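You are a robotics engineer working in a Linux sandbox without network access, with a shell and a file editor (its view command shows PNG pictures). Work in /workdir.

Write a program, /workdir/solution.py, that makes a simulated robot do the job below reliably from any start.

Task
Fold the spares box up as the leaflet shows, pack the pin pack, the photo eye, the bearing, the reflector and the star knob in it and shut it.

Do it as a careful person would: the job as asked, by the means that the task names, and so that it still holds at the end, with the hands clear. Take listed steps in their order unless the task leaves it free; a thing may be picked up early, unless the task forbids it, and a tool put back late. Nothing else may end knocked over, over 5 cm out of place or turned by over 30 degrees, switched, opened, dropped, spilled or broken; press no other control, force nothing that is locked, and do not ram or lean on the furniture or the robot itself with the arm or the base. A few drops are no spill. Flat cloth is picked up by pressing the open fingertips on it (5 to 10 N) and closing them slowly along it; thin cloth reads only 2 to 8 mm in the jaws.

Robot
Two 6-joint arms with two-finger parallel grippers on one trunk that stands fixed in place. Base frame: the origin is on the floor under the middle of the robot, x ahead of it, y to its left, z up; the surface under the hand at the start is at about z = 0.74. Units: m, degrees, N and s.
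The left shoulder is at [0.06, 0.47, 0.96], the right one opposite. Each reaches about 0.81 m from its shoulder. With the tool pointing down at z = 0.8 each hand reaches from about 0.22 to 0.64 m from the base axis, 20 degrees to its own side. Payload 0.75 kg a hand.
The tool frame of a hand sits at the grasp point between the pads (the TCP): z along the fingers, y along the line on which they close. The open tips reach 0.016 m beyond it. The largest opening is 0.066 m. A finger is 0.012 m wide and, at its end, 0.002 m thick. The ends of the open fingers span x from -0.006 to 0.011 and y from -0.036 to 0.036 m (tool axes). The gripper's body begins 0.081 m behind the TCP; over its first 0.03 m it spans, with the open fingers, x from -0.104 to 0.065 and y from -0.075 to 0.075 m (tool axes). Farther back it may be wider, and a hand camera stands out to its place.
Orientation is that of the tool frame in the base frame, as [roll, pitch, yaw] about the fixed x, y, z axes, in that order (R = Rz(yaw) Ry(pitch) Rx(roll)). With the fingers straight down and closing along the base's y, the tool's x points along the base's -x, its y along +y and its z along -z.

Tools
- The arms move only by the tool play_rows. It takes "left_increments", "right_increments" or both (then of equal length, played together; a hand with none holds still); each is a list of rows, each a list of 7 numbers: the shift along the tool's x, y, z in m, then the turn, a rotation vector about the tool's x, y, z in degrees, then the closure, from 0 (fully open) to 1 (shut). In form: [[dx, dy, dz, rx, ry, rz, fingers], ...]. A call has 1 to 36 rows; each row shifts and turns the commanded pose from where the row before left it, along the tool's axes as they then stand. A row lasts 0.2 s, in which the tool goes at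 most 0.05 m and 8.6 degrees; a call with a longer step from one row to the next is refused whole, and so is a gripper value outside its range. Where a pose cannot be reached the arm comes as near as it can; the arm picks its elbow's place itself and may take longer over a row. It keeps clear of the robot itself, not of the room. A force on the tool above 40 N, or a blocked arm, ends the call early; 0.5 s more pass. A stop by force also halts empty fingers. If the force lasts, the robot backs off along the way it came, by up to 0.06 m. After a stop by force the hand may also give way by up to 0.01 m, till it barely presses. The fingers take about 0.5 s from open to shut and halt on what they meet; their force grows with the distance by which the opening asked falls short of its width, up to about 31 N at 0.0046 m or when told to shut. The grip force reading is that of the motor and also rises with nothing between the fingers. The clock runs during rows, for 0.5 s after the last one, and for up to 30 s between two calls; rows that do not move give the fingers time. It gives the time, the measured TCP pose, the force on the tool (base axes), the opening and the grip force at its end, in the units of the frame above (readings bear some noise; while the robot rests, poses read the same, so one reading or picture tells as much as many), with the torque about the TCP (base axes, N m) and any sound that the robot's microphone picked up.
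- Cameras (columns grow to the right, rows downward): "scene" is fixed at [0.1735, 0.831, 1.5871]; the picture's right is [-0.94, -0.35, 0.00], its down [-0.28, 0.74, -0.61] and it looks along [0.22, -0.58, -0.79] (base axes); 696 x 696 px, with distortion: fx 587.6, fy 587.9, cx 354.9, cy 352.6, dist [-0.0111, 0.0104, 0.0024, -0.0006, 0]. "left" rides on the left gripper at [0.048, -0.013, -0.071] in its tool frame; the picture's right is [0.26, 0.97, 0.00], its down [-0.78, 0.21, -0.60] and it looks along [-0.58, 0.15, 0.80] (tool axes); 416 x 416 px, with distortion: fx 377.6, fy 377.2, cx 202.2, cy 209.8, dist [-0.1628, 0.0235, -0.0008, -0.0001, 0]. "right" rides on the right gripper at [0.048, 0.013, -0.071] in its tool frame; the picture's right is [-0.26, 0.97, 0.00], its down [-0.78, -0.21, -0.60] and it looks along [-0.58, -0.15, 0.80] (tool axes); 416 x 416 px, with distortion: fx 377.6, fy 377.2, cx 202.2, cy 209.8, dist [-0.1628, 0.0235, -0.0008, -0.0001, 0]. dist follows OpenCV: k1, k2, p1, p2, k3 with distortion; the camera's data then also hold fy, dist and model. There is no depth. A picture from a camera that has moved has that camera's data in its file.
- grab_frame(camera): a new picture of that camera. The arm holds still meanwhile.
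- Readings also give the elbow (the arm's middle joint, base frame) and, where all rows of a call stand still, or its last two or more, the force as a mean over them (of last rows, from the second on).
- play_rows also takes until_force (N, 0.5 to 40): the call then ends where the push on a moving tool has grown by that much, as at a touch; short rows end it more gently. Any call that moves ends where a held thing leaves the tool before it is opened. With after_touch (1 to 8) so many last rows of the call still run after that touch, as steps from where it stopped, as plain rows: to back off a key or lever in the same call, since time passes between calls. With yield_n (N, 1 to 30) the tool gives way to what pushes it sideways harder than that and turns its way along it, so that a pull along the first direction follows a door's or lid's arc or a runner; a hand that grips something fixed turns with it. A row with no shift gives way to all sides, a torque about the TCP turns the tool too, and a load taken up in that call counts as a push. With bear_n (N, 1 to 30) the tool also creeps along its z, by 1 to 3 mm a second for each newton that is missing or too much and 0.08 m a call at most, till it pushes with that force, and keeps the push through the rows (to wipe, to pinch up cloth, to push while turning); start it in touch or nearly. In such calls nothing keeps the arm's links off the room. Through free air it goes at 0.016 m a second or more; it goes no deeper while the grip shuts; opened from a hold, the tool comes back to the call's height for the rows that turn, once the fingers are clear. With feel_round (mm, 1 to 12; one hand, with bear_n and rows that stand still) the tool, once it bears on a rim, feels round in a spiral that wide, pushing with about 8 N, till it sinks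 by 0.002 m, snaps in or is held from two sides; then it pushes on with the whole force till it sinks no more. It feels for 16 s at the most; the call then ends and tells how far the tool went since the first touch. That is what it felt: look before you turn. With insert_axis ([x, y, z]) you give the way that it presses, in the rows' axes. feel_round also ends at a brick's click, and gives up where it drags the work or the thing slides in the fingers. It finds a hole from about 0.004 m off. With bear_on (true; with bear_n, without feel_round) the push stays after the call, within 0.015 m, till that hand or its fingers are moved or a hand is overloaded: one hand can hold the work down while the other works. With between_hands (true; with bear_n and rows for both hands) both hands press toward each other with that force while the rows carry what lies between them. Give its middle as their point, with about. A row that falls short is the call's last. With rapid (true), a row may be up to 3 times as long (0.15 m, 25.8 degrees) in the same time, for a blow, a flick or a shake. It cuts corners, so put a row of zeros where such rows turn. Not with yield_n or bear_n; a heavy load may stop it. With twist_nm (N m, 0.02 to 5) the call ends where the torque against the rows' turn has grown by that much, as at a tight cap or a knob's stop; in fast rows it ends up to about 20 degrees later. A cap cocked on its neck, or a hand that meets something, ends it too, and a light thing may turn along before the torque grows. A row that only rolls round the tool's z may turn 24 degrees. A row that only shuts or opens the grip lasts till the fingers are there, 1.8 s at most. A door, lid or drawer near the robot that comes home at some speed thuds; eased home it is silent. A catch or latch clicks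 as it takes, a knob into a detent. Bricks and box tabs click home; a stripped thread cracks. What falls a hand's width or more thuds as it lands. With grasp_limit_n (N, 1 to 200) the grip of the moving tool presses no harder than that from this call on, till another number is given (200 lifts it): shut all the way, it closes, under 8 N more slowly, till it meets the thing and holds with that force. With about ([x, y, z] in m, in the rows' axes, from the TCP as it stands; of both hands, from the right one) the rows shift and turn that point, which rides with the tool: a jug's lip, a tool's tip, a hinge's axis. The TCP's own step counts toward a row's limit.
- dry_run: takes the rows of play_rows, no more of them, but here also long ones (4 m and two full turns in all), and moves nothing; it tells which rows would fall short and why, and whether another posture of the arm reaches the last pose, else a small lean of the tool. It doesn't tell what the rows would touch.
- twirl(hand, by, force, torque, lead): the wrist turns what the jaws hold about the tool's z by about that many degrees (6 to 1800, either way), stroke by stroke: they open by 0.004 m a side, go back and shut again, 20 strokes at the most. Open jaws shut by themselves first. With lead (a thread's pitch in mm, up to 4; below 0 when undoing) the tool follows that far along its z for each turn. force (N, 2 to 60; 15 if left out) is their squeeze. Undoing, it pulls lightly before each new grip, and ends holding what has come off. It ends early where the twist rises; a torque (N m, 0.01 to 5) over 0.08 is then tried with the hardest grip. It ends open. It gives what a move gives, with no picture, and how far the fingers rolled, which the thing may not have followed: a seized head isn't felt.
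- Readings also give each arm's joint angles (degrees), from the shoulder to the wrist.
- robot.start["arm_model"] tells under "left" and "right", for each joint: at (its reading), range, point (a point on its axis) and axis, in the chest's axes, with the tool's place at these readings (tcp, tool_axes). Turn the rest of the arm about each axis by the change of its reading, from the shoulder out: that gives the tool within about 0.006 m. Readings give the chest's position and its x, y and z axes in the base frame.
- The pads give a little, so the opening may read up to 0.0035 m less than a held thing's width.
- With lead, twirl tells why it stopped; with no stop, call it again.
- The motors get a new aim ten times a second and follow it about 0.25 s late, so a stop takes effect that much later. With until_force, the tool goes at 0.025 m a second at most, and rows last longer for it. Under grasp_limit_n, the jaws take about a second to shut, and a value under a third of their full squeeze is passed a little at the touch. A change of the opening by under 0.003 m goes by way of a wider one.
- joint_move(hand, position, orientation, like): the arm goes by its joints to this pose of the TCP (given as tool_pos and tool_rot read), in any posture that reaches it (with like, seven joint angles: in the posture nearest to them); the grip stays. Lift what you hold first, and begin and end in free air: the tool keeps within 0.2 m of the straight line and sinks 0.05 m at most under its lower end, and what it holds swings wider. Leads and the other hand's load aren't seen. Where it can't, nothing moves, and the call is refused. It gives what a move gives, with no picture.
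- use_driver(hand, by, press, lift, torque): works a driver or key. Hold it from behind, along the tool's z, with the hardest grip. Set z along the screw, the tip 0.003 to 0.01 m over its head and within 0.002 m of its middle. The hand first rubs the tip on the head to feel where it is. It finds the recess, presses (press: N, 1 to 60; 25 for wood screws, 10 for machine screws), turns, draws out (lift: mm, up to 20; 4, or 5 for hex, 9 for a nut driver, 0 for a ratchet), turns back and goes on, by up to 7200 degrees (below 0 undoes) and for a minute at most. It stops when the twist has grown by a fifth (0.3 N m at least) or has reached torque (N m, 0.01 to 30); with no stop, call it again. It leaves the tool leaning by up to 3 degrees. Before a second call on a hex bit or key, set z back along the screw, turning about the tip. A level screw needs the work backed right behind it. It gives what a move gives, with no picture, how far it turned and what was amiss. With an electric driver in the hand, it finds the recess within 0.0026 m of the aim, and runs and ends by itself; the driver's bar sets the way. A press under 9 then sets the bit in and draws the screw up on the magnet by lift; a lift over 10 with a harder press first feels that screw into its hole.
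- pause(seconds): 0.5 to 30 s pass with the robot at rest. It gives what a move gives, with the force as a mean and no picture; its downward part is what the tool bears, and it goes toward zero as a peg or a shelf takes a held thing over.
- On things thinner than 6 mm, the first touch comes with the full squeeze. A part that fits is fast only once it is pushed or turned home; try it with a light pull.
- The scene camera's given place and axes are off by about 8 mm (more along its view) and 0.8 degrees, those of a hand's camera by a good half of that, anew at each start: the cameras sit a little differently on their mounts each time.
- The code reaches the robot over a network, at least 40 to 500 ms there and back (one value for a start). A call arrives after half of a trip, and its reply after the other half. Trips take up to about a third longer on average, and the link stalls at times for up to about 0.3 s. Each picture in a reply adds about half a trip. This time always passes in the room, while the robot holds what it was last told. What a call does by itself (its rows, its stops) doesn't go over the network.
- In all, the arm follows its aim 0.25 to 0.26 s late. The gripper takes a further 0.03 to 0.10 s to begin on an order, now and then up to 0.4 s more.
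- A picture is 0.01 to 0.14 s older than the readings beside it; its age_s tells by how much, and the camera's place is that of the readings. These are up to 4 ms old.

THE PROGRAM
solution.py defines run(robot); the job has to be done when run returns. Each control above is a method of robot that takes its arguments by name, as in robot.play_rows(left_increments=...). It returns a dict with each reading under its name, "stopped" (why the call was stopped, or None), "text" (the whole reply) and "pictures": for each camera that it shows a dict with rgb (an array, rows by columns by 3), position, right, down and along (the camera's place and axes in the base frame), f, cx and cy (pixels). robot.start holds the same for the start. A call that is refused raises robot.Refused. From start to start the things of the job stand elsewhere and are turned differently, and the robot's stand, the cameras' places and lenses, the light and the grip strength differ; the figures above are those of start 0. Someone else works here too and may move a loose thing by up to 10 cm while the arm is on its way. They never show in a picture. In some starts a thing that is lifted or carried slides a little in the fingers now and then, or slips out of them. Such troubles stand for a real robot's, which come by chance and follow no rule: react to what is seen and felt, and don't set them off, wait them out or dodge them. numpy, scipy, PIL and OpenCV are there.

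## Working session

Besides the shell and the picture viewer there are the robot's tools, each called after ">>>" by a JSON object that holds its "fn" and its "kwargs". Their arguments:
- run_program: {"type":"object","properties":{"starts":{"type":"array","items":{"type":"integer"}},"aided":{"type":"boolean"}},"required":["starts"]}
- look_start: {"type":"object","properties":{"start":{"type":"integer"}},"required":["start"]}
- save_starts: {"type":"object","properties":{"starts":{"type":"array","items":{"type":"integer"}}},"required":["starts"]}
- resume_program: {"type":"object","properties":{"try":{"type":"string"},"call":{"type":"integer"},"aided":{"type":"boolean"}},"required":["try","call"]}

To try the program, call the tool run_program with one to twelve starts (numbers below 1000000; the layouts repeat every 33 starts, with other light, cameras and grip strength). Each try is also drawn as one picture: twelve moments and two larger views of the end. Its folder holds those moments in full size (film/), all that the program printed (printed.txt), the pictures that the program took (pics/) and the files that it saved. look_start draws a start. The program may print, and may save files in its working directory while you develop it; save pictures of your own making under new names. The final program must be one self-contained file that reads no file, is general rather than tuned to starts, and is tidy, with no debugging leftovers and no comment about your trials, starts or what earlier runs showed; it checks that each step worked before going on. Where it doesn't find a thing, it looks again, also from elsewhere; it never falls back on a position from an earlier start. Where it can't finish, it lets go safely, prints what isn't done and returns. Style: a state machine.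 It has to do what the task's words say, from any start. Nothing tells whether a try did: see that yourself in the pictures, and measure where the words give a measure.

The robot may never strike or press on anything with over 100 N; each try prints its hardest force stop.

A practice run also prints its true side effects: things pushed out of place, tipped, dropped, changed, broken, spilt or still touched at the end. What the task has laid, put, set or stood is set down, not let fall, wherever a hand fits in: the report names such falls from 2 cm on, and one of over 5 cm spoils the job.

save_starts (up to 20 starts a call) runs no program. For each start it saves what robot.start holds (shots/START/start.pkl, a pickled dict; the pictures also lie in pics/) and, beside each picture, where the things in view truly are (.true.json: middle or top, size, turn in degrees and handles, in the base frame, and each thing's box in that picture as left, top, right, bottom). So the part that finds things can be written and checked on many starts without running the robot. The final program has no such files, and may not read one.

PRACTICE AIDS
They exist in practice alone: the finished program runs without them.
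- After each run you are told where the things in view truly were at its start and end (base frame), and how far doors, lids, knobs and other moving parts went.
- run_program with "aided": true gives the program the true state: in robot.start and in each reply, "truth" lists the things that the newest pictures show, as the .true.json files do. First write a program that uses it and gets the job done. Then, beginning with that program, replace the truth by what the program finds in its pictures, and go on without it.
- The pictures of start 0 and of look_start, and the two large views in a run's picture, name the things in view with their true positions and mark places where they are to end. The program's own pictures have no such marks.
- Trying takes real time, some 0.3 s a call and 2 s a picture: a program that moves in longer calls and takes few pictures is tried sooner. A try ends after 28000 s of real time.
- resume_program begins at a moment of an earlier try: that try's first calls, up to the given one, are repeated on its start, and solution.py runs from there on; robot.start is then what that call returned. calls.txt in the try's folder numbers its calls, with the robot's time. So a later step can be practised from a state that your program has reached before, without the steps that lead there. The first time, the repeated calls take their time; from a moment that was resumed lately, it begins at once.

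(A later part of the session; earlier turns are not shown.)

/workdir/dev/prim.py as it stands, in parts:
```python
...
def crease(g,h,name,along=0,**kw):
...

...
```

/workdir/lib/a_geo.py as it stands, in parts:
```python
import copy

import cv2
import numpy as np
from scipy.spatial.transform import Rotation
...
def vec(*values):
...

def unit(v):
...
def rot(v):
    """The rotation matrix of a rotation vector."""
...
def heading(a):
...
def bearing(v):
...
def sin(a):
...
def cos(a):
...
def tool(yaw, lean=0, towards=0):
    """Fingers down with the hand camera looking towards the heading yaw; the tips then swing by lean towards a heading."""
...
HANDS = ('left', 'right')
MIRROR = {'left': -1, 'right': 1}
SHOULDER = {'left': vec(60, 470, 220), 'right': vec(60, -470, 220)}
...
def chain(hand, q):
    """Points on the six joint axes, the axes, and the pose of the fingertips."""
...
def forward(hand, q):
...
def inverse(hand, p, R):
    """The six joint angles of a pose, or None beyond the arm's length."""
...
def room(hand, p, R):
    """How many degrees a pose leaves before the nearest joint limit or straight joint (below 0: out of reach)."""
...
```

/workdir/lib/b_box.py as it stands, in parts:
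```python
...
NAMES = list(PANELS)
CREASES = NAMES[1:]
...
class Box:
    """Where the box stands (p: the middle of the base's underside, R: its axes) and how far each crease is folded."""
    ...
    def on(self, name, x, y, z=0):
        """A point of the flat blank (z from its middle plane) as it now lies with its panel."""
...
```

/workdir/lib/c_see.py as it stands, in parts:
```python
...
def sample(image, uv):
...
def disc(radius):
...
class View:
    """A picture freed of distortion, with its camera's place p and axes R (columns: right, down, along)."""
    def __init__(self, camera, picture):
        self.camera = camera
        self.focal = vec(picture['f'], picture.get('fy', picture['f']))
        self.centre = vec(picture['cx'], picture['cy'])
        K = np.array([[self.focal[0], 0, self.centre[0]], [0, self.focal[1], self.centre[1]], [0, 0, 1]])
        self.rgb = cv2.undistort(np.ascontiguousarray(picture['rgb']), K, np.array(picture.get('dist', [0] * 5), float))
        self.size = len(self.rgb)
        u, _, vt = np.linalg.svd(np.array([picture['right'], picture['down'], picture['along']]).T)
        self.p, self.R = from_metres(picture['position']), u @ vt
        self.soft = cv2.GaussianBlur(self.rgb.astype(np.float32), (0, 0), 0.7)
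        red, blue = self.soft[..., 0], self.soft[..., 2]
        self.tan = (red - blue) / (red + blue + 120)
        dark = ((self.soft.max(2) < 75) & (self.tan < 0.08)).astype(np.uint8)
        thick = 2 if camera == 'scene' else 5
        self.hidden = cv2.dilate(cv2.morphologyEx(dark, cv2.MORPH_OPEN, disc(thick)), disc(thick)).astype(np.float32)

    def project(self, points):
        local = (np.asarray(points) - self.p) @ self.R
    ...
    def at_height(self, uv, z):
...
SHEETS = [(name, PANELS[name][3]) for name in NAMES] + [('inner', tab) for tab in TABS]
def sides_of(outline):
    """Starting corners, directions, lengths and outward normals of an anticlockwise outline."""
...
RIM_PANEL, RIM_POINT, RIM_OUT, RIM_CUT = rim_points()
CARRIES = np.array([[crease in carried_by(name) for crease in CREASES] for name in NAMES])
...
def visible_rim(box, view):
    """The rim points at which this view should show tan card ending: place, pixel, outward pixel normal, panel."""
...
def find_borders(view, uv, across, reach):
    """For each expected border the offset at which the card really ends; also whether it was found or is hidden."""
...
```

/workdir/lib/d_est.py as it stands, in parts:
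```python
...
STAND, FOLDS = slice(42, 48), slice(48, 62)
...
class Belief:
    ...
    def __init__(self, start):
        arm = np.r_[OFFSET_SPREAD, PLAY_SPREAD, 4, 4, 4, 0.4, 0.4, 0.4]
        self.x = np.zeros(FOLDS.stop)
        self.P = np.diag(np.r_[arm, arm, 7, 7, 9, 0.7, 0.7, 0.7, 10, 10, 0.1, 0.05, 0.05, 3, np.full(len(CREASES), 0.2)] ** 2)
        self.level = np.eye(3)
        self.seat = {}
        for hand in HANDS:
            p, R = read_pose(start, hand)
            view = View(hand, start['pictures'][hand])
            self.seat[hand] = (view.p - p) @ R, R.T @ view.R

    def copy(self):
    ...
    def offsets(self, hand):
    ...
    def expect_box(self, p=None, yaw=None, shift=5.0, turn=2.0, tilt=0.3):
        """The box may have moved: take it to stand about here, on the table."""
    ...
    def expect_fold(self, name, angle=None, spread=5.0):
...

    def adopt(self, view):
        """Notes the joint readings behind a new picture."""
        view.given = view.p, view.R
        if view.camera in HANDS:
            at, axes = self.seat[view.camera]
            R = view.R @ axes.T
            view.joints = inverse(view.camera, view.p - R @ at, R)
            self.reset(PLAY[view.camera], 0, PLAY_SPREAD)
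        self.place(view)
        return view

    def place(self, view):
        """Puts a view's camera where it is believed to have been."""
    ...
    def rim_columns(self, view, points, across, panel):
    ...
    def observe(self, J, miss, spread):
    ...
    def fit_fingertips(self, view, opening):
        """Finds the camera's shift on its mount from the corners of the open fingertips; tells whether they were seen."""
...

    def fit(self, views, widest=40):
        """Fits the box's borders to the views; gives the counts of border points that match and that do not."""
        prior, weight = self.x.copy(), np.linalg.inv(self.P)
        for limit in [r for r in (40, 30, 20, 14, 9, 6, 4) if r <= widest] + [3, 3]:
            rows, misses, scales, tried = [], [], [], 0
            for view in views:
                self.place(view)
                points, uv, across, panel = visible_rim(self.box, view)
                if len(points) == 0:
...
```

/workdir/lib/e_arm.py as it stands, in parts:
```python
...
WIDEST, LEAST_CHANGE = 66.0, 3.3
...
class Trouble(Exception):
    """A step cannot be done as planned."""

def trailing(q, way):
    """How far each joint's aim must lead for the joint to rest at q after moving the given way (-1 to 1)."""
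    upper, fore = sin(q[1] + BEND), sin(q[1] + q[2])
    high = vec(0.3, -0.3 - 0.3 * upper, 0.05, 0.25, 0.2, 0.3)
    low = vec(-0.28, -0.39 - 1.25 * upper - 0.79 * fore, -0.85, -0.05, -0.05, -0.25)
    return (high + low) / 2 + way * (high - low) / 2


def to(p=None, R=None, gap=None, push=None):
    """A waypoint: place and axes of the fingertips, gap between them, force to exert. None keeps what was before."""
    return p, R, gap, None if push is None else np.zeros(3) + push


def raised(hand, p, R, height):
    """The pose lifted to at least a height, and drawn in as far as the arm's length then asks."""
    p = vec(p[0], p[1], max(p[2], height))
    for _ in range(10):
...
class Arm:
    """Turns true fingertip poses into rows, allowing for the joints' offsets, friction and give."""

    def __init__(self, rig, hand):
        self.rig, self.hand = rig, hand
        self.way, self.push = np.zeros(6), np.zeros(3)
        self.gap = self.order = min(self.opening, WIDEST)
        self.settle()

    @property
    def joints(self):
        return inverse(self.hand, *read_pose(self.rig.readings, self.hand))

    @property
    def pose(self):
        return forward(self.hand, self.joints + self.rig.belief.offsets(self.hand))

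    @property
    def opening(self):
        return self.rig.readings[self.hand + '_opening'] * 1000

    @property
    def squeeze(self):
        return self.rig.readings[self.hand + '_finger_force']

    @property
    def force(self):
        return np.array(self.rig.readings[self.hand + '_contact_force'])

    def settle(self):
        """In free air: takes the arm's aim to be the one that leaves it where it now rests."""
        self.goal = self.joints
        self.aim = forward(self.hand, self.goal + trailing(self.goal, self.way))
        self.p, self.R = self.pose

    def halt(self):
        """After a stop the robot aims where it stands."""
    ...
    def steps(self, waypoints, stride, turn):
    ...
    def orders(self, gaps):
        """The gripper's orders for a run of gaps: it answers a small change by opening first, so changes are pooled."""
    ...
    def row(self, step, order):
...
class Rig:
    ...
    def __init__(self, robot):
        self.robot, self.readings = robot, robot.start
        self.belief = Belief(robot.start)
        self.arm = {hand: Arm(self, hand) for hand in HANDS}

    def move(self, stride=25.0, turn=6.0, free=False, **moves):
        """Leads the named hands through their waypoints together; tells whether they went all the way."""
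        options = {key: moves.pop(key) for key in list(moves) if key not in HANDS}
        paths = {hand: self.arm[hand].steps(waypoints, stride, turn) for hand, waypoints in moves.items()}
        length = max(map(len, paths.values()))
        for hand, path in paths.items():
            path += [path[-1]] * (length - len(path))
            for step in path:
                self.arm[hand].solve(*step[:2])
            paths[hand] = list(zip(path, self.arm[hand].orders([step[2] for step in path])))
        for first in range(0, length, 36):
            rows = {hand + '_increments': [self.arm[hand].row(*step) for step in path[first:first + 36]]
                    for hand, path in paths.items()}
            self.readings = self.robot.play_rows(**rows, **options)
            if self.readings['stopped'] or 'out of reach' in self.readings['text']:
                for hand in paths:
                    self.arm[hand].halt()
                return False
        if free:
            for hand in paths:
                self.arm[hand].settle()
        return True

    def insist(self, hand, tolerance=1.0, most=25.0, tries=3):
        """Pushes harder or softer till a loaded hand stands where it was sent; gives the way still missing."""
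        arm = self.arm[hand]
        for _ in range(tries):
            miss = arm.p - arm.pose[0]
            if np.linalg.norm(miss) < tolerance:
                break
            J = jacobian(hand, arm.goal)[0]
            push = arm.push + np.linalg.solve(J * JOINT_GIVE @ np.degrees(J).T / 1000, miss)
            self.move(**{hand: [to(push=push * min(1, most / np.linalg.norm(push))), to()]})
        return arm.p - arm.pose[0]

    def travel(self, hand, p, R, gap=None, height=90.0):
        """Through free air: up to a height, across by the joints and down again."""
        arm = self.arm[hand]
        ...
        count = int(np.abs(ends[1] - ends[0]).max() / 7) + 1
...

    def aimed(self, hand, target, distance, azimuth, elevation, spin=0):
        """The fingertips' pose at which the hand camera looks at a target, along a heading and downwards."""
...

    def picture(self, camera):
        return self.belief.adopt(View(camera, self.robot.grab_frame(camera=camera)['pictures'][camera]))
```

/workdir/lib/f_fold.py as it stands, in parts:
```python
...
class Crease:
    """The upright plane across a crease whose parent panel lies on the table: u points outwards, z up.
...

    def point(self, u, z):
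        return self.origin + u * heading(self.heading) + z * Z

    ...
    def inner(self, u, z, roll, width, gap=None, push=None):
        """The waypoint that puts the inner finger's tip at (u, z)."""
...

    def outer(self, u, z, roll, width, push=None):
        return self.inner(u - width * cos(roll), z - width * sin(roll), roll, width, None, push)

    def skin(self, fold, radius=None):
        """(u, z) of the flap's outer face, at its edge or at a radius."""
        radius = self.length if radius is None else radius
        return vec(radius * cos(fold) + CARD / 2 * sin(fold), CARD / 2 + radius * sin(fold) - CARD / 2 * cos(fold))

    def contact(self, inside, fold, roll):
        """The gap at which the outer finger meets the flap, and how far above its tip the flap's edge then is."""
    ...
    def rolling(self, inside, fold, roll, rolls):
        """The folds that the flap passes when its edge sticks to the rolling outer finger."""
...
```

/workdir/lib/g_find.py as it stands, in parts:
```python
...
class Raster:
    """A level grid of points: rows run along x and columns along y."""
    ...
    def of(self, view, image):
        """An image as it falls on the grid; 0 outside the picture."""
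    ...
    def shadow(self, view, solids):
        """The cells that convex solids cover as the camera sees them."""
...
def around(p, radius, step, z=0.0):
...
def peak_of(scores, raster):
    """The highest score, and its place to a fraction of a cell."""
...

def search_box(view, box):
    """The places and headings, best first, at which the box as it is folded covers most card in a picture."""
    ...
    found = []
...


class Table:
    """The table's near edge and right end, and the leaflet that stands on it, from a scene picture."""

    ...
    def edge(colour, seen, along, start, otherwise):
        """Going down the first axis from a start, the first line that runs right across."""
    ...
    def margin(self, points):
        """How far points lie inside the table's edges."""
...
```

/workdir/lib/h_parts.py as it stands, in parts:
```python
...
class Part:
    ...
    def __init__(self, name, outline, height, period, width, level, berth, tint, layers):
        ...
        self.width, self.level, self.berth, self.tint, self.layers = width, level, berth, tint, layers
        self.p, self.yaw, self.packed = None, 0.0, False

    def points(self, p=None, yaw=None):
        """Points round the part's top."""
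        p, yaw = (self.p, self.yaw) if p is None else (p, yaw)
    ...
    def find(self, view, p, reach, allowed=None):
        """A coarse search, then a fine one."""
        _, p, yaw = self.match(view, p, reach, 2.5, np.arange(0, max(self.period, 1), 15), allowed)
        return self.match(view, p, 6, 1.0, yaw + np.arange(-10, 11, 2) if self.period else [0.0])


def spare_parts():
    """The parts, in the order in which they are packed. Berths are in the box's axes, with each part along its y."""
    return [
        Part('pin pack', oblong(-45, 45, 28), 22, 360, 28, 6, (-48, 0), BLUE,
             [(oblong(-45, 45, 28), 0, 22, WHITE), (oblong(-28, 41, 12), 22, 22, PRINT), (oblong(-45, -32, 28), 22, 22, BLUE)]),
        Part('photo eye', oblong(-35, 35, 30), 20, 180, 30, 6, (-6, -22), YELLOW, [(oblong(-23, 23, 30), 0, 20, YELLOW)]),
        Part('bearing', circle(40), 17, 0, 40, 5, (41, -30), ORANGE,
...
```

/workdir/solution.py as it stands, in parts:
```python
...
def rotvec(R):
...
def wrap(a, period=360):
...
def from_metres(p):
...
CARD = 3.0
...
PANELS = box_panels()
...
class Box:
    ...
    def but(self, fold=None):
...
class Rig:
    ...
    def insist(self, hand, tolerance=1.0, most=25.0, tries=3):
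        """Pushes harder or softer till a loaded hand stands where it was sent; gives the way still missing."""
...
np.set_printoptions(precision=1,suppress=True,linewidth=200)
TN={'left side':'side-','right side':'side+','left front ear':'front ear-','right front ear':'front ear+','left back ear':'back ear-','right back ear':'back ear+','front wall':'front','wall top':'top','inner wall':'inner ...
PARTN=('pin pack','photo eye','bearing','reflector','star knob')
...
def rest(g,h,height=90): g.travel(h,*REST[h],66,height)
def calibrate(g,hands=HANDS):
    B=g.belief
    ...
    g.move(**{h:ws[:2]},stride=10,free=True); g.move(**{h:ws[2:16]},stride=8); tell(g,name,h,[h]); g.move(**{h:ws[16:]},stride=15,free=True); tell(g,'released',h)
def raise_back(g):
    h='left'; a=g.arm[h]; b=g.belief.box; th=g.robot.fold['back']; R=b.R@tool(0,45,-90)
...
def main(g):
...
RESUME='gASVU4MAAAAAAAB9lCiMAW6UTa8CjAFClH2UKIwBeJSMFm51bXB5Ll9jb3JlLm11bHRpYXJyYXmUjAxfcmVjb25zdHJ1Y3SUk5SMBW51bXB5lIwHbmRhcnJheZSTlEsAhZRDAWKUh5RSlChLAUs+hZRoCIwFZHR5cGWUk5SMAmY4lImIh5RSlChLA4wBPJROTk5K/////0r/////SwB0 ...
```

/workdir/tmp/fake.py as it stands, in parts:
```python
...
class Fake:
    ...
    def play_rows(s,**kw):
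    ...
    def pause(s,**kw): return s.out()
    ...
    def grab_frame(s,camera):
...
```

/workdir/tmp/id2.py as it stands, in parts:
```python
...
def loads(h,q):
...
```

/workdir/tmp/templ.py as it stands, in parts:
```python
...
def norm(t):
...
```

```bash
cd /workdir && python - <<'E'
# ---- geometry: hand model
s=open('lib/a_geo.py').read()
s=s.replace("import copy\n","import copy\nfrom collections import Counter\nfrom itertools import product\n")
s=s.replace("MIRROR = {","OTHER = {'left': 'right', 'right': 'left'}\nMIRROR = {")
s+='''

BODY_FRONT, BODY_TOP, LINK_RADIUS = 177.0, 185.0, 35.0
CORNERS = np.array(list(product((0, 1), repeat=3)))


def hand_blocks(gap):
    """Blocks (lowest and highest corner, in tool axes from the fingertips) that hold the fingers, gripper and camera."""
    half = gap / 2
    return np.array([((-6, -half - 8, -14), (11, half + 8, 0)), ((-8, -half - 19, -40), (11, half + 19, -14)),
                     ((-12, -0.6 * half - 30, -97), (12, 0.6 * half + 30, -40)), ((-25, -75, -135), (25, 75, -97)),
                     ((-104, -27, -150), (-25, 27, -100)), ((25, -32, -110), (65, 32, -73)), ((-35, -35, -230), (35, 35, -135))])


def block_corners(blocks, p, R):
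    return p + (blocks[:, :1] + CORNERS * (blocks[:, 1:] - blocks[:, :1])) @ R.T


def distance_to_line(points, start, end):
    way = end - start
    along = np.clip((points - start) @ way / (way @ way), 0, 1)
    return np.linalg.norm(points - start - along[..., None] * way, axis=-1)


def clearance(hand, p, R, blocks, cloud):
    """How far a reachable pose keeps hand and forearm from a cloud of points, the robot's body and the table."""
    corners = block_corners(blocks, p, R)
    body = np.maximum(corners[..., 0] - BODY_FRONT, corners[..., 2] - BODY_TOP).min()
    local = ((cloud - p) @ R)[:, None]
    things = np.linalg.norm(np.maximum(0, np.maximum(blocks[:, 0] - local, local - blocks[:, 1])), axis=2).min()
    elbow, wrist = chain(hand, inverse(hand, p, R))[0][2:4]
    return min(body, corners[3:7, :, 2].min(), things - 3, distance_to_line(cloud, elbow, wrist).min() - LINK_RADIUS)
'''
open('lib/a_geo.py','w').write(s)

s=open('lib/d_est.py').read()
s=s.replace("        self.level = np.eye(3)\n","        self.matched = self.missed = np.zeros(len(NAMES))\n")
s=s.replace('''    def adopt(self, view):''','''    def loosen_folds(self, spread):
        index = np.arange(FOLDS.start, FOLDS.stop)
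        self.P[index, index] += spread ** 2

    def agreement(self, crease=None):
        """The share of the expected borders that the last fit found, of the whole box or beyond a crease."""
        panels = slice(None) if crease is None else CARRIES[:, CREASES.index(crease)]
        return self.matched[panels].sum() / (self.matched[panels].sum() + self.missed[panels].sum() + 5)

    @property
    def merit(self):
        return self.matched.sum() - self.missed.sum() / 2

    def adopt(self, view):''')
a=s.index("    def fit(self, views")
s=s[:a]+'''    def take_in(self, view, seen):
        """Takes in a rough sighting: the box as it seems to stand in this view."""
        spots = [(x, y) for x in (-70, 70) for y in (-70, 70)]
        aim = self.box.local(view.at_height(view.centre, 0))
        points, apparent = (np.repeat([box.at(aim[0] + x, aim[1] + y) for x, y in spots], 2, 0) for box in (self.box, seen))
        across = np.tile(np.eye(2), (len(spots), 1))
        miss = ((view.project(apparent) - view.project(points)) * across).sum(1)
        self.observe(self.rim_columns(view, points, across, np.zeros(len(points), int)), miss, 14.0)
        self.place(view)

    def fit(self, views, widest=40):
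        """Fits the box's borders to the views, and counts by panel the border points that match and that do not."""
        prior, weight = self.x.copy(), np.linalg.inv(self.P)
        self.matched = self.missed = np.zeros(len(NAMES))
        for limit in [r for r in (40, 30, 20, 14, 9, 6, 4) if r <= widest] + [3, 3]:
            borders = [border for view in views if (border := self.borders(view, limit))]
            if not borders:
                self.x = prior
                return self
            J, miss, reach, found, hidden, panel = map(np.concatenate, zip(*borders))
            scale, step = np.maximum(reach / 5, 0.7), np.zeros(len(prior))
            for soften in (3, 2, 1, 1):
                w = found / (1 + ((miss - J @ step) / (soften * scale)) ** 2) / (3 * scale) ** 2
                H = J.T @ (J * w[:, None]) + weight
                step = np.linalg.solve(H, J.T @ (w * miss) - weight @ (self.x - prior))
            self.x += step
        self.P = np.linalg.inv(H)
        good = found & (np.abs(miss - J @ step) < 1.5)
        self.matched, self.missed = (np.bincount(panel[which], minlength=len(NAMES)) for which in (good, ~good & ~hidden))
        return self

    def borders(self, view, limit):
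        self.place(view)
        points, uv, across, panel = visible_rim(self.box, view)
        if len(points) == 0:
            return None
        J = self.rim_columns(view, points, across, panel)
        reach = np.clip(2.5 * np.sqrt(((J @ self.P) * J).sum(1)), 3, limit)
        offset, found, hidden = find_borders(view, uv, across, reach)
        return J, offset * found, reach, found, hidden, panel
'''
open('lib/d_est.py','w').write(s)

s=open('lib/g_find.py').read()
a=s.index("def search_box"); b=s.index("class Table")
s=s[:a]+'''def search_box(view, box, yaws):
    """Where the box, folded as it is, covers most card and least else in a picture: the best boxes first."""
    area = Raster((-150, -600), (1000, 1000), 5)
    tan, seen = area.of(view, view.tan), area.of(view, 1 - view.hidden)
    middle = (np.abs(area.points[..., 0] - 430) < 200) & (np.abs(area.points[..., 1] - 200) < 450) & (seen > 0.5)
    if middle.sum() < 100:
        return []
    limit = np.percentile(tan[middle], [8, 95]).mean()
    card = (np.clip((tan - limit) / 0.03, -1, 1) * seen - 0.05 * (1 - seen)).astype(np.float32)
    found = []
    for yaw in yaws:
        frames = Box(box.p, rot(yaw * Z), box.fold).frames()
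        sheets = [np.c_[outline, np.zeros(len(outline))] @ frames[name][0].T + frames[name][1] for name, outline in SHEETS]
        shape = around(box.p, 340, 5).shadow(view, sheets)
        found.append((*peak_of(cv2.filter2D(card, -1, shape, borderType=cv2.BORDER_CONSTANT), area), yaw))
    peaks = [f for k, f in enumerate(found) if f[0] >= max(found[k - 1][0], found[(k + 1) % len(found)][0])]
    return [Box(p, rot(yaw * Z), box.fold) for _, p, yaw in sorted(peaks, key=lambda f: -f[0])]


'''+s[b:]
open('lib/g_find.py','w').write(s)

s=open('lib/e_arm.py').read()
s=s.replace("        self.way, self.push = np.zeros(6), np.zeros(3)\n","        self.way, self.push, self.load = np.zeros(6), np.zeros(3), None\n")
s=s.replace('''    @property
    def force(self):
        return np.array(self.rig.readings[self.hand + '_contact_force'])
''','''    @property
    def torque(self):
        return np.array(self.rig.readings[self.hand + '_wrist_torque'])

    def solids(self):
        """The corners of blocks that hold the whole arm as it stands."""
        joints, _, p, R = chain(self.hand, self.joints + self.rig.belief.offsets(self.hand))
        cube = (2 * CORNERS - 1) * 0.8 * LINK_RADIUS
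        links = [np.r_[start + cube, end + cube] for start, end in zip(joints[1:3], joints[2:4])]
        return links + list(block_corners(hand_blocks(self.opening), p, R))

    def cloud(self):
        """Points all over the hand and the forearm."""
        joints, _, p, R = chain(self.hand, self.joints + self.rig.belief.offsets(self.hand))
        hand = [np.stack(np.meshgrid(*[np.linspace(a, b, int((b - a) / 25) + 2) for a, b in block.T]), -1).reshape(-1, 3)
                for block in hand_blocks(self.opening)]
        forearm = np.linspace(joints[2], joints[3], 10)[:, None] + LINK_RADIUS * np.r_[np.eye(3), -np.eye(3)]
        return np.r_[p + np.concatenate(hand) @ R.T, forearm.reshape(-1, 3)]
''')
s=s.replace('''np.zeros(3)
        self.p, self.R = self.pose

    def solve''','''np.zeros(3)
        self.p, self.R = self.pose
        if self.squeeze < 3:
            self.gap = self.order = min(self.opening, WIDEST)

    def solve''')
a=s.index("    def move(self"); b=s.index("    def insist")
s=s[:a]+'''    def move(self, stride=25.0, turn=6.0, free=False, grip=None, **moves):
        """Leads the named hands through their waypoints together, with the grip's force limited to grip from then on."""
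        options = {} if grip is None else {'grasp_limit_n': grip}
        paths = {hand: self.arm[hand].steps(waypoints, stride, turn) for hand, waypoints in moves.items()}
        length = max(map(len, paths.values()))
        for hand, path in paths.items():
            path += [path[-1]] * (length - len(path))
            for step in path:
                self.arm[hand].solve(*step[:2])
            paths[hand] = list(zip(path, self.arm[hand].orders([step[2] for step in path])))
        for first in range(0, length, 36):
            rows = {hand + '_increments': [self.arm[hand].row(*step) for step in path[first:first + 36]]
                    for hand, path in paths.items()}
            self.readings = self.robot.play_rows(**rows, **options)
            self.clicks += self.readings['text'].count('click')
            if self.readings['stopped'] or 'out of reach' in self.readings['text']:
                for hand in paths:
                    self.arm[hand].halt()
                raise Stopped(self.readings['stopped'] or 'a pose was out of reach')
        if free:
            for hand in paths:
                self.arm[hand].settle()

    def wait(self, seconds):
        self.readings = self.robot.pause(seconds=seconds)

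'''+s[b:]
a=s.index("    def travel(self"); b=s.index("    def aimed")
s=s[:a]+s[b:]
s=s.replace('''        return self.belief.adopt(View(camera, self.robot.grab_frame(camera=camera)['pictures'][camera]))
''','''        view = self.belief.adopt(View(camera, self.robot.grab_frame(camera=camera)['pictures'][camera]))
        if camera == 'scene':
            view.arms = np.zeros_like(view.hidden)
            for solid in self.arm['left'].solids() + self.arm['right'].solids():
                cv2.fillConvexPoly(view.arms, cv2.convexHull(view.project(solid).round().astype(np.int32)), 1)
            view.hidden = np.maximum(view.hidden, view.arms)
        return view
''')
s=s.replace('''

def trailing(''','''

class Stopped(Trouble):
    """The robot ended a move early."""


def trailing(''')
s=s.replace("self.robot, self.readings = robot, robot.start","self.robot, self.readings, self.clicks = robot, robot.start, 0")
open('lib/e_arm.py','w').write(s)

s=open('lib/c_see.py').read()
s=s.replace("disc(thick)), disc(thick)).astype(np.float32)\n","disc(thick)), disc(thick)).astype(np.float32)\n        self.arms = np.zeros_like(self.hidden)\n")
s+='''

def box_cloud(box):
    """Points along all the borders of the box's panels and across the lid."""
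    frames = box.frames()
    R, t = (np.array([frames[name][k] for name in NAMES])[RIM_PANEL[::4]] for k in (0, 1))
    lid = np.array(list(product(range(-60, 61, 20), range(140, 261, 20), [0]))) @ frames['lid'][0].T + frames['lid'][1]
    return np.r_[t + np.einsum('nij,nj->ni', R, RIM_POINT[::4]), lid]


def hull_of(points):
    return cv2.convexHull(points[:, :2].astype(np.float32))[:, 0].astype(float)


def outside(hull, points):
    """How far points lie outside an anticlockwise convex outline, seen from above."""
    corners, _, _, out = sides_of(hull)
    return (points[..., :2] @ out.T - (corners * out).sum(1)).max(-1)
'''
open('lib/c_see.py','w').write(s)
E
cat > lib/i_bench.py <<'E'


# ---------------------------------------------------------------- knowing where things are, and getting about among them

AMPLE = 12.0


class Bench(Rig):
    """The robot at its table: it keeps track of the box and the parts, and moves the hands clear of them."""

    def __init__(self, robot):
        super().__init__(robot)
        view = self.belief.adopt(View('scene', robot.start['pictures']['scene']))
        self.table, self.parts, self.box_found = Table(view), spare_parts(), False
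        self.home = {hand: self.rest_pose(hand, view.p) for hand in HANDS}
        self.unsure = {}
        self.belief.expect_box(vec(400, 250, 0), 0)

    @property
    def box(self):
        return self.belief.box

    # ---- getting about

    @staticmethod
    def rest_pose(hand, eye):
        """A pose beside the shoulder in which the arm hides least of the table from the scene camera."""
        spots = Raster((230, -350), (650, 650), 50).points.reshape(-1, 3)
        sight = spots[:, None] + (eye - spots)[:, None] * np.arange(100, 620, 25)[:, None] / eye[2]

        def cost(pose):
            joints, _, p, _ = chain(hand, inverse(hand, *pose))
            near = [distance_to_line(sight, a, b) < radius for a, b, radius in
                    ((joints[1], joints[2], 50), (joints[2], joints[3], 45), (joints[3], p, 95))]
            return np.any(near, 0).any(1).sum() + np.linalg.norm(p - vec(400, 100, 0)) / 100
        ways = [-MIRROR[hand] * a for a in range(-90, 136, 15)]
        return min(((SHOULDER[hand] + 260 * heading(a) + 5 * Z, tool(a)) for a in ways), key=cost)

    def obstacles(self, hand, box=True, without=None):
        clouds = [self.table.leaflet, self.arm[OTHER[hand]].cloud()]
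        clouds += [part.points() for part in self.parts if part.p is not None and part is not without]
        if box and self.box_found:
            cloud = box_cloud(self.box)
            clouds.append(cloud[cloud[:, 2] > 8])
        return np.concatenate(clouds)

    def ease(self, hand, poses, cloud, gap=WIDEST, load=None):
        """The least margin, in degrees of joint travel or millimetres of clearance, of some poses; at most AMPLE."""
        least = min([AMPLE] + [room(hand, *pose[:2]) for pose in poses])
        if least < 0:
            return least - AMPLE
        blocks = hand_blocks(gap) if load is None else np.r_[hand_blocks(gap), [load.block]]
        return min([least] + [clearance(hand, *pose[:2], blocks, cloud) for pose in poses])

    def travel(self, hand, p, R, gap=None, height=80.0):
        """Through free air: up, across by the joints and down again, as low as the things in the way allow."""
        arm, cloud, routes = self.arm[hand], self.obstacles(hand), []
        for rise, draw in product((0, 30, 70, 130), (0, 120)):
            ends = [raised(hand, at, axes, height + rise) for at, axes in ((arm.p, arm.R), (p, R))]
            if min(room(hand, *end) for end in ends) < 0:
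                continue
            first, last = (inverse(hand, *end) for end in ends)
            route = []
            for t in np.linspace(0, 1, int(np.abs(last - first).max() / 7) + 2):
                at, axes = forward(hand, first + (last - first) * t)
                at = at + draw * sin(180 * t) * unit((SHOULDER[hand] - at) * (1, 1, 0))
                route.append(raised(hand, at, axes, min(ends[0][0][2], ends[1][0][2])))
            spare = [clearance(hand, *pose, hand_blocks(max(arm.gap, gap or 0)) if arm.load is None else
                               np.r_[hand_blocks(arm.opening), [arm.load.block]], cloud)
                     if room(hand, *pose) > 0 else -100 for pose in route]
            routes.append((min(spare), route))
            if min(spare) > 8:
                break
        if not routes:
            raise Trouble(f'the {hand} hand has no way to {p.round()}')
        route = max(routes, key=lambda r: r[0])[1]
        self.move(**{hand: [to(*route[0]), to(gap=gap, push=0)] + [to(*pose) for pose in route[1:]] + [to(p, R)]},
                  stride=40, turn=8, free=True)

    def rest(self, *hands):
        for hand in hands:
            if np.linalg.norm(self.arm[hand].p - self.home[hand][0]) > 30:
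                self.travel(hand, *self.home[hand], WIDEST, 120)

    def withdraw(self, hand):
        """Stops pushing, loosens the grip and draws the fingers back and up."""
        arm = self.arm[hand]
        if arm.p[2] > 190:
            return
        gap = min(WIDEST, arm.opening + 12) if arm.opening > 1 else 0
        self.move(**{hand: [to(push=0), to(gap=gap), to(), to()]})
        p = arm.p - 35 * arm.R[:, 2]
        self.move(**{hand: [to(p), to(*raised(hand, p, arm.R, p[2] + 45))]}, stride=15, free=True)

    # ---- looking

    def doubt(self, name, *angles):
        """Notes that a crease is being worked: the next look tries these angles for it, the likeliest first."""
        self.unsure[name] = angles
        self.belief.expect_fold(name, angles[0], 7)

    def best_fit(self, prior, views, widest=40):
        best = prior.copy().fit(views, widest)
        for name, angles in self.unsure.items():
            for angle in angles[1:]:
                if best.agreement(name) > 0.7:
                    break
                trial = prior.copy()
                for other in self.unsure:
                    trial.expect_fold(other, angle if other == name else best.box.fold[other], 7)
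                best = max(best, trial.fit(views, widest), key=lambda belief: belief.merit)
        return best

    def believe(self, belief, views):
        self.belief, self.unsure = belief, {}
        for view in views:
            belief.place(view)

    def look(self, *cameras, shift=2.5, enough=0.5):
        """Fits the box to new pictures, and gives the first of them."""
        views = [self.picture(camera) for camera in cameras]
        self.belief.expect_box(shift=shift, turn=shift / 2.5)
        self.belief.loosen_folds(1.0)
        best = self.best_fit(self.belief, views)
        if best.agreement() < enough and 'scene' not in cameras:
            views.append(self.picture('scene'))
            best = self.best_fit(self.belief, views)
        if best.agreement() < enough:
            raise Trouble('the box is not as it was')
        self.believe(best, views)
        return views[0]

    def find_box(self, view):
        """Searches a whole scene picture for the box."""
        trials = []
        for box in search_box(view, self.box, range(-180, 180, 4))[:3]:
            trial = self.belief.copy()
            trial.expect_box(box.p, box.yaw, 60, 5)
            trial.loosen_folds(2.0)
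            trials.append(self.best_fit(trial, [view], 14))
            if trials[-1].agreement() > 0.65:
                break
        best = max(trials, key=lambda belief: belief.merit, default=None)
        if best is None or best.agreement() < 0.45:
            raise Trouble('the box is not to be seen')
        self.believe(best, [view])
        self.box_found = True

    def sight_box(self, hand):
        """Fits the box to a hand's picture, however far off that hand's readings may be; tells whether that worked."""
        view, trial = self.picture(hand), self.belief
        trial.fit_fingertips(view, self.arm[hand].opening)
        trial = trial.copy()
        for box in search_box(view, trial.box, trial.box.yaw + np.arange(-9, 10, 3))[:1]:
            trial.take_in(view, box)
        if trial.fit([view], 20).agreement() < 0.65 or trial.matched.sum() < 60:
            return False
        self.believe(trial, [view])
        self.arm[hand].settle()
        return True

    def viewpoints(self, hand, target, distances):
        """Free poses from which the hand camera sees a spot: distance, pose and wrist angles."""
        cloud, azimuth, found = self.obstacles(hand), bearing(target - SHOULDER[hand]), []
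        for distance, swing, elevation, spin in product(distances, (0, -30, 30, -60, 60), (60, 45, 33), (0, -40, 40, -80, 80)):
            p, R = self.aimed(hand, target, distance, azimuth + swing, elevation, spin)
            if 240 < p[0] < 540 and p[2] > 85 and -R[2, 2] > cos(40) and self.ease(hand, [(p, R)], cloud) > 10:
                wrist = inverse(hand, p, R)[3:]
                if abs(wrist[2]) < 100:
                    found.append((distance, (p, R), wrist))
        return found

    def find_parts(self, view):
        """Looks for the parts that are not packed all over the table in a picture; gives those not seen."""
        card, missing = hull_of(box_cloud(self.box)), []

        def allowed(points):
            leaflet = np.interp(points[..., 1], *self.table.front.T[1::-1], left=1e3, right=1e3) if len(self.table.front) else 1e3
            return (self.table.margin(points) > 0) & (points[..., 0] < np.minimum(leaflet, 760)) & (sample(view.arms, view.project(points)) < 0.5)
        for part in self.parts:
            if part.packed or (part.p is not None and part.spot(view, 20)):
                continue
            likeness, p, _ = part.find(view, vec(450, 80, 0), 560, allowed)
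            if likeness > 0.4:
                before, part.p = part.p, p
                if part.spot(view, 10):
                    continue
                part.p = before
            missing.append(part)
        return missing

    def hunt_parts(self):
        """Looks over the table with both hand cameras till every part has been seen."""
        for hand, x, y in (('right', 420, -200), ('right', 420, 0), ('left', 480, 200), ('right', 580, -150), ('left', 420, 450)):
            if all(part.p is not None for part in self.parts):
                return
            self.rest(OTHER[hand])
            options = self.viewpoints(hand, vec(x, y, 0), (330, 400))
            if options:
                self.travel(hand, *max(options, key=lambda o: o[1][0][2])[1], WIDEST)
                self.find_parts(self.picture(hand))
        if any(part.p is None for part in self.parts):
            raise Trouble('a part is not to be found')
E
python - <<'E'
s=open('/workdir/lib/h_parts.py').read()
s=s.replace('''        self.p, self.yaw, self.packed = None, 0.0, False
''','''        self.p, self.yaw, self.packed = None, 0.0, False
        length, breadth = outline[:, :2].max(0)
        self.block = np.array([(-length, -breadth, level - height), (length, breadth, level)])
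''')
s=s.replace('''if self.period else [0.0])
''','''if self.period else [0.0])

    def spot(self, view, reach):
        """Looks for the part near where it was; notes its place if it is there."""
        likeness, p, yaw = self.find(view, self.p, reach)
        if likeness > 0.55:
            self.p, self.yaw = p, yaw
        return likeness > 0.55
''')
open('/workdir/lib/h_parts.py','w').write(s)
s=open('/workdir/lib/i_bench.py').read()
s=s.replace("        card, missing = hull_of(box_cloud(self.box)), []\n","        missing = []\n")
open('/workdir/lib/i_bench.py','w').write(s)
E
```

```text
(no output)
```

```bash
cd /workdir && python - <<'E'
s=open('lib/i_bench.py').read()
s=s.replace('''    def obstacles(self, hand, box=True, without=None):
        clouds = [self.table.leaflet, self.arm[OTHER[hand]].cloud()]
''','''    def obstacles(self, hand=None, box=True, without=None):
        """Points on all that a hand must keep clear of; with a hand named, on the other arm too."""
        clouds = [self.table.leaflet] + ([self.arm[OTHER[hand]].cloud()] if hand else [vec(2000, 0, 0)[None]])
''')
open('lib/i_bench.py','w').write(s)
s=open('lib/f_fold.py').read()
a=s.index("    def __init__"); b=s.index("    def point")
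s=s[:a]+'''    def __init__(self, box, hand, name, along, pitch):
        self.hand, self.name, self.along, self.pitch = hand, name, along, pitch
        self.follow(box)
        facing = bearing(self.origin - SHOULDER[hand])
        self.side = 1 if abs(wrap(self.heading - 90 - facing)) < 90 else -1

    def follow(self, box):
        """Takes place and fold from the box. The inner wall and the narrow wall top before it count as one flap."""
        parent, at, out, _ = PANELS['top' if self.name == 'inner' else self.name]
        self.length = (np.subtract(PANELS[self.name][3], at) @ out).max()
        self.fold = box.fold['top'] + 0.87 * box.fold['inner'] if self.name == 'inner' else box.fold[self.name]
        self.origin = box.on(parent, *(at + self.along * vec(-out[1], out[0]))) * (1, 1, 0)
        self.heading = bearing(box.R @ vec(*out, 0))

'''+s[b:]
s=s.replace('''    def outer(self, u, z, roll, width, push=None):
        return self.inner(u - width * cos(roll), z - width * sin(roll), roll, width, None, push)

    def skin(self, fold, radius=None):
        """(u, z) of the flap's outer face, at its edge or at a radius."""
        radius = self.length if radius is None else radius
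        return vec(radius * cos(fold) + CARD / 2 * sin(fold), CARD / 2 + radius * sin(fold) - CARD / 2 * cos(fold))
''','''    def skin(self, fold):
        """(u, z) of the edge of the flap's outer face."""
        return vec(self.length * cos(fold) + CARD / 2 * sin(fold), CARD / 2 + self.length * sin(fold) - CARD / 2 * cos(fold))

    def stance(self, most):
        """How far inside the crease the inner finger can stand with the outer one just clear of the flap."""
        return min(WIDEST - 2.5 - self.skin(max(self.fold, 0))[0], most)
''')
open('lib/f_fold.py','w').write(s)
E
cat > lib/j_handle.py <<'E'


# ---------------------------------------------------------------- moving parts and the box about

def peering(p, R):
    """The pose from which the hand camera has a gripping place in full view."""
    return p - 62 * R[:, 2] + 33 * R[:, 0], R


class Handler(Bench):
    """Takes and sets down the parts, and carries the box."""

    # ---- parts

    def grips(self, part, pitches):
        """The ways to grip a part where it lies, the best first: margin, hand, heading and pitch."""
        cloud, p, found = self.obstacles(without=part), part.p + part.level * Z, []
        for hand in HANDS:
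            outwards = bearing(p - SHOULDER[hand])
            yaws = part.yaw + vec(0, 180) if part.period else outwards + vec(0, -30, 30, -60, 60, -90, 90)
            for yaw, pitch in product(yaws, pitches):
                R = tool(yaw, pitch, yaw)
                margin = self.ease(hand, [(p, R), (p + 40 * Z, R), peering(p, R)], cloud, part.width + 24)
                if margin > 1:
                    found.append((margin - abs(pitch - 12) / 8 - abs(wrap(yaw - outwards)) / 60, hand, yaw, pitch))
        return sorted(found, reverse=True)

    def take(self, hand, part, yaw, pitch):
        arm, expected, turned = self.arm[hand], part.p, part.yaw
        self.rest(OTHER[hand])
        self.travel(hand, *peering(part.p + part.level * Z, tool(yaw, pitch, yaw)), WIDEST)
        if not part.spot(self.picture(hand), 45):
            part.p, part.packed = None, False
            raise Trouble(f'the {part.name} is not where it was')
        turned = wrap(part.yaw - turned, 180) if part.period else 0
        if np.linalg.norm(part.p - expected) > 25 or abs(turned) > 20:
            return False
        p, R = part.p + part.level * Z, tool(yaw + turned, pitch, yaw + turned)
        self.move(**{hand: [to(p + 34 * Z, R, min(WIDEST, part.width + (10 if part.packed else 24)))]}, stride=20, free=True)
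        self.move(**{hand: [to(p + 6 * Z), to(p), to()]}, stride=9)
        if arm.pose[0][2] > p[2] + 6:
            raise Trouble(f'the fingers came down on the {part.name}')
        self.move(**{hand: [to(gap=0), to(), to(), to()]}, grip=20)
        if not -5 < arm.opening - part.width < 5:
            raise Trouble(f'the {part.name} is not rightly in the fingers')
        arm.load, part.packed = part, False
        self.origin, part.p = (part.p, R), None
        self.move(**{hand: [to(p + 22 * Z)]}, stride=8, free=True)
        return True

    def set_down(self, hand, p, R):
        """From just above a place: lowers the held part onto it, lets go and lifts the hand."""
        arm = self.arm[hand]
        part = arm.load
        if arm.opening < part.width - 6:
            arm.load = None
            raise Trouble(f'the {part.name} has slipped')
        self.move(**{hand: [to(p + (part.level + 9) * Z, R)]}, stride=10, free=True)
        self.move(**{hand: [to(p + (part.level - 1.5) * Z), to()]}, stride=3)
        arm.load, part.p, part.yaw = None, p, bearing(-R[:, 0])
        arm.gap = arm.opening
        self.move(**{hand: [to(gap=arm.opening + 9), to(), to(), to(p + (part.level + 30) * Z)]}, stride=10)
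        self.move(**{hand: [to(*raised(hand, p, R, 75))]}, free=True)

    def free_spots(self, part, hand, keep_out):
        """Places on the table for a part, lying along the line from the shoulder, the handiest first."""
        spots = Raster((self.table.near + 30, self.table.right + 30), (700, 420), 14).points.reshape(-1, 3)
        reach = np.linalg.norm((spots - SHOULDER[hand])[:, :2], axis=1)
        cost = np.maximum(reach - 480, 0) + 0.3 * np.linalg.norm(spots - part.p, axis=1)
        usable = (reach < 650) & (outside(keep_out, spots) > 40)
        others = self.obstacles(without=part)
        others = others[others[:, 2] < 60, :2]
        for spacing in (34, 24):
            for spot in spots[usable][cost[usable].argsort()]:
                yaw = bearing(spot - SHOULDER[hand])
                points = part.points(spot, yaw)
                if (self.table.margin(points).min() > 18 and outside(keep_out, points).min() > spacing - 6
                        and np.linalg.norm(others[:, None] - points[:, :2], axis=2).min() > spacing):
                    yield spot, yaw

    def shift(self, part, keep_out):
        """Moves a part to a free place outside an outline."""
        cloud, grips = self.obstacles(without=part), self.grips(part, (15, 5, 25, 33, 40, -15, -30))
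        best = {(hand, pitch): yaw for _, hand, yaw, pitch in reversed(grips)}
        for _, hand, yaw, pitch in grips:
            if best[hand, pitch] != yaw:
                continue
            for spot, outwards in self.free_spots(part, hand, keep_out):
                p, lying = spot + part.level * Z, outwards + 180 * (pitch < 0)
                R = tool(lying, pitch, lying)
                if self.ease(hand, [(p, R), (p + 40 * Z, R), (p, tool(outwards, 20, outwards))], cloud, part.width + 24) > 6:
                    if self.take(hand, part, yaw, pitch):
                        self.travel(hand, p + 25 * Z, R, height=part.level + 36)
                        self.set_down(hand, spot, R)
                    return
        raise Trouble(f'there is no way to move the {part.name}')

    def packing_plan(self, part):
        """The best grip with which a part can be taken and put into its berth: hand, heading, pitch, heading in the box."""
        cloud, box, plans = self.obstacles(without=part), self.box, []
        p = box.at(*part.berth, CARD + part.level)
        for (margin, hand, yaw, pitch), lying in product(self.grips(part, (15, 5, 21, -10)), (90, -90)):
            R = box.R @ tool(lying, pitch, lying)
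            there = min(self.ease(hand, [(p, R)], cloud[cloud[:, 2] > 46], part.width + 5),
                        self.ease(hand, [(p + 65 * Z, R)], cloud, part.width, part))
            if there > 0:
                plans.append((margin + there - abs(wrap(lying - bearing(p - SHOULDER[hand]))) / 30, hand, yaw, pitch, lying))
        return max(plans)[1:] if plans else None

    def stow(self, part, hand, yaw, pitch, lying):
        """Puts a part into its berth, and looks whether it lies there."""
        def berth():
            return self.box.at(*part.berth, CARD), self.box.R @ tool(lying, pitch, lying)
        if not self.take(hand, part, yaw, pitch):
            return
        p, R = berth()
        self.travel(hand, p + (part.level + 60) * Z, R, height=part.level + 63)
        self.look(hand, 'scene', shift=4)
        self.move(**{hand: [to(berth()[0] + (part.level + 48) * Z, berth()[1])]}, free=True)
        self.set_down(hand, *berth())
        part.packed = True
        self.travel(hand, *peering(part.p + 45 * Z, R), WIDEST)
        view = self.look(hand, shift=4)
        if not part.spot(view, 35):
            part.p, part.packed = None, False
            raise Trouble(f'the {part.name} is not in the box')

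    # ---- the box

    def courses(self, goal, cloud):
        """Runs of boxes from where the box stands to a goal that keep it clear of things, the plainest first."""
        box = self.box
        outline, low = hull_of(box.local(box_cloud(box))), cloud[cloud[:, 2] < 60]
        start, end = (np.r_[b.at(0, 60)[:2], b.yaw] for b in (box, goal))
        wanted, found = min(15, outside(outline, box.local(low)).min() - 2), []
        turns = [turn for turn in wrap(goal.yaw - box.yaw) + vec(0, -360, 360) if abs(turn) < 220]
        for via, turn in product([None, *product((370, 330, 410), (200, 280, 360, 440))], turns):
            end[2] = start[2] + turn
            keys = [start, end] if via is None else [start, np.r_[via, start[2]], np.r_[via, end[2]], end]
            stands = np.concatenate([np.linspace(a, b, int(max(np.linalg.norm((b - a)[:2]) / 30, abs(b - a)[2] / 8)) + 2)[1:]
                                     for a, b in zip(keys, keys[1:])])
            boxes = [Box(vec(x, y, 0) - rot(yaw * Z) @ vec(0, 60, 0), rot(yaw * Z), box.fold) for x, y, yaw in stands]
            found.append((min(0, min(outside(outline, b.local(low)).min() for b in boxes) - wanted), boxes))
        return sorted(found, key=lambda f: -f[0])

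    def carry(self, goal):
        """Pinches a side that stands up and carries the box by it."""
        cloud, plans = self.obstacles(box=False), []
        holds = [(sign, mark, hand, yaw, pitch) for hand in HANDS for pitch in (0, -15, 15, -30) for yaw in (-90, 90)
                 for sign, mark in ((-1, '-'), (1, '+')) if self.box.fold['side' + mark] > 60]

        def pinch(box, sign, mark, hand, yaw, pitch):
            fold = box.fold['side' + mark]
            return (box.at(sign * (86.5 + 22 * cos(fold)), 45, CARD / 2 + 22 * sin(fold)),
                    box.R @ tool(yaw, sign * (fold - 90), 0) @ rot(pitch * Y))
        for (lack, boxes), hold in product(self.courses(goal, cloud), holds):
            plans.append((lack + self.ease(hold[2], [pinch(b, *hold) for b in [self.box] + boxes], cloud, 30), boxes, hold))
            if plans[-1][0] > 7:
                break
        margin, boxes, hold = max(plans, key=lambda plan: plan[0])
        if margin < -10:
            raise Trouble('there is no way to carry the box')
        hand = hold[2]
        self.rest(OTHER[hand])
        p, R = pinch(self.box, *hold)
        self.travel(hand, p - 48 * R[:, 2], R, 30)
        self.look(hand, shift=4)
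        self.move(**{hand: [to(*pinch(self.box, *hold))]}, stride=10, free=True)
        self.move(**{hand: [to(gap=0), to(), to()]}, grip=200)
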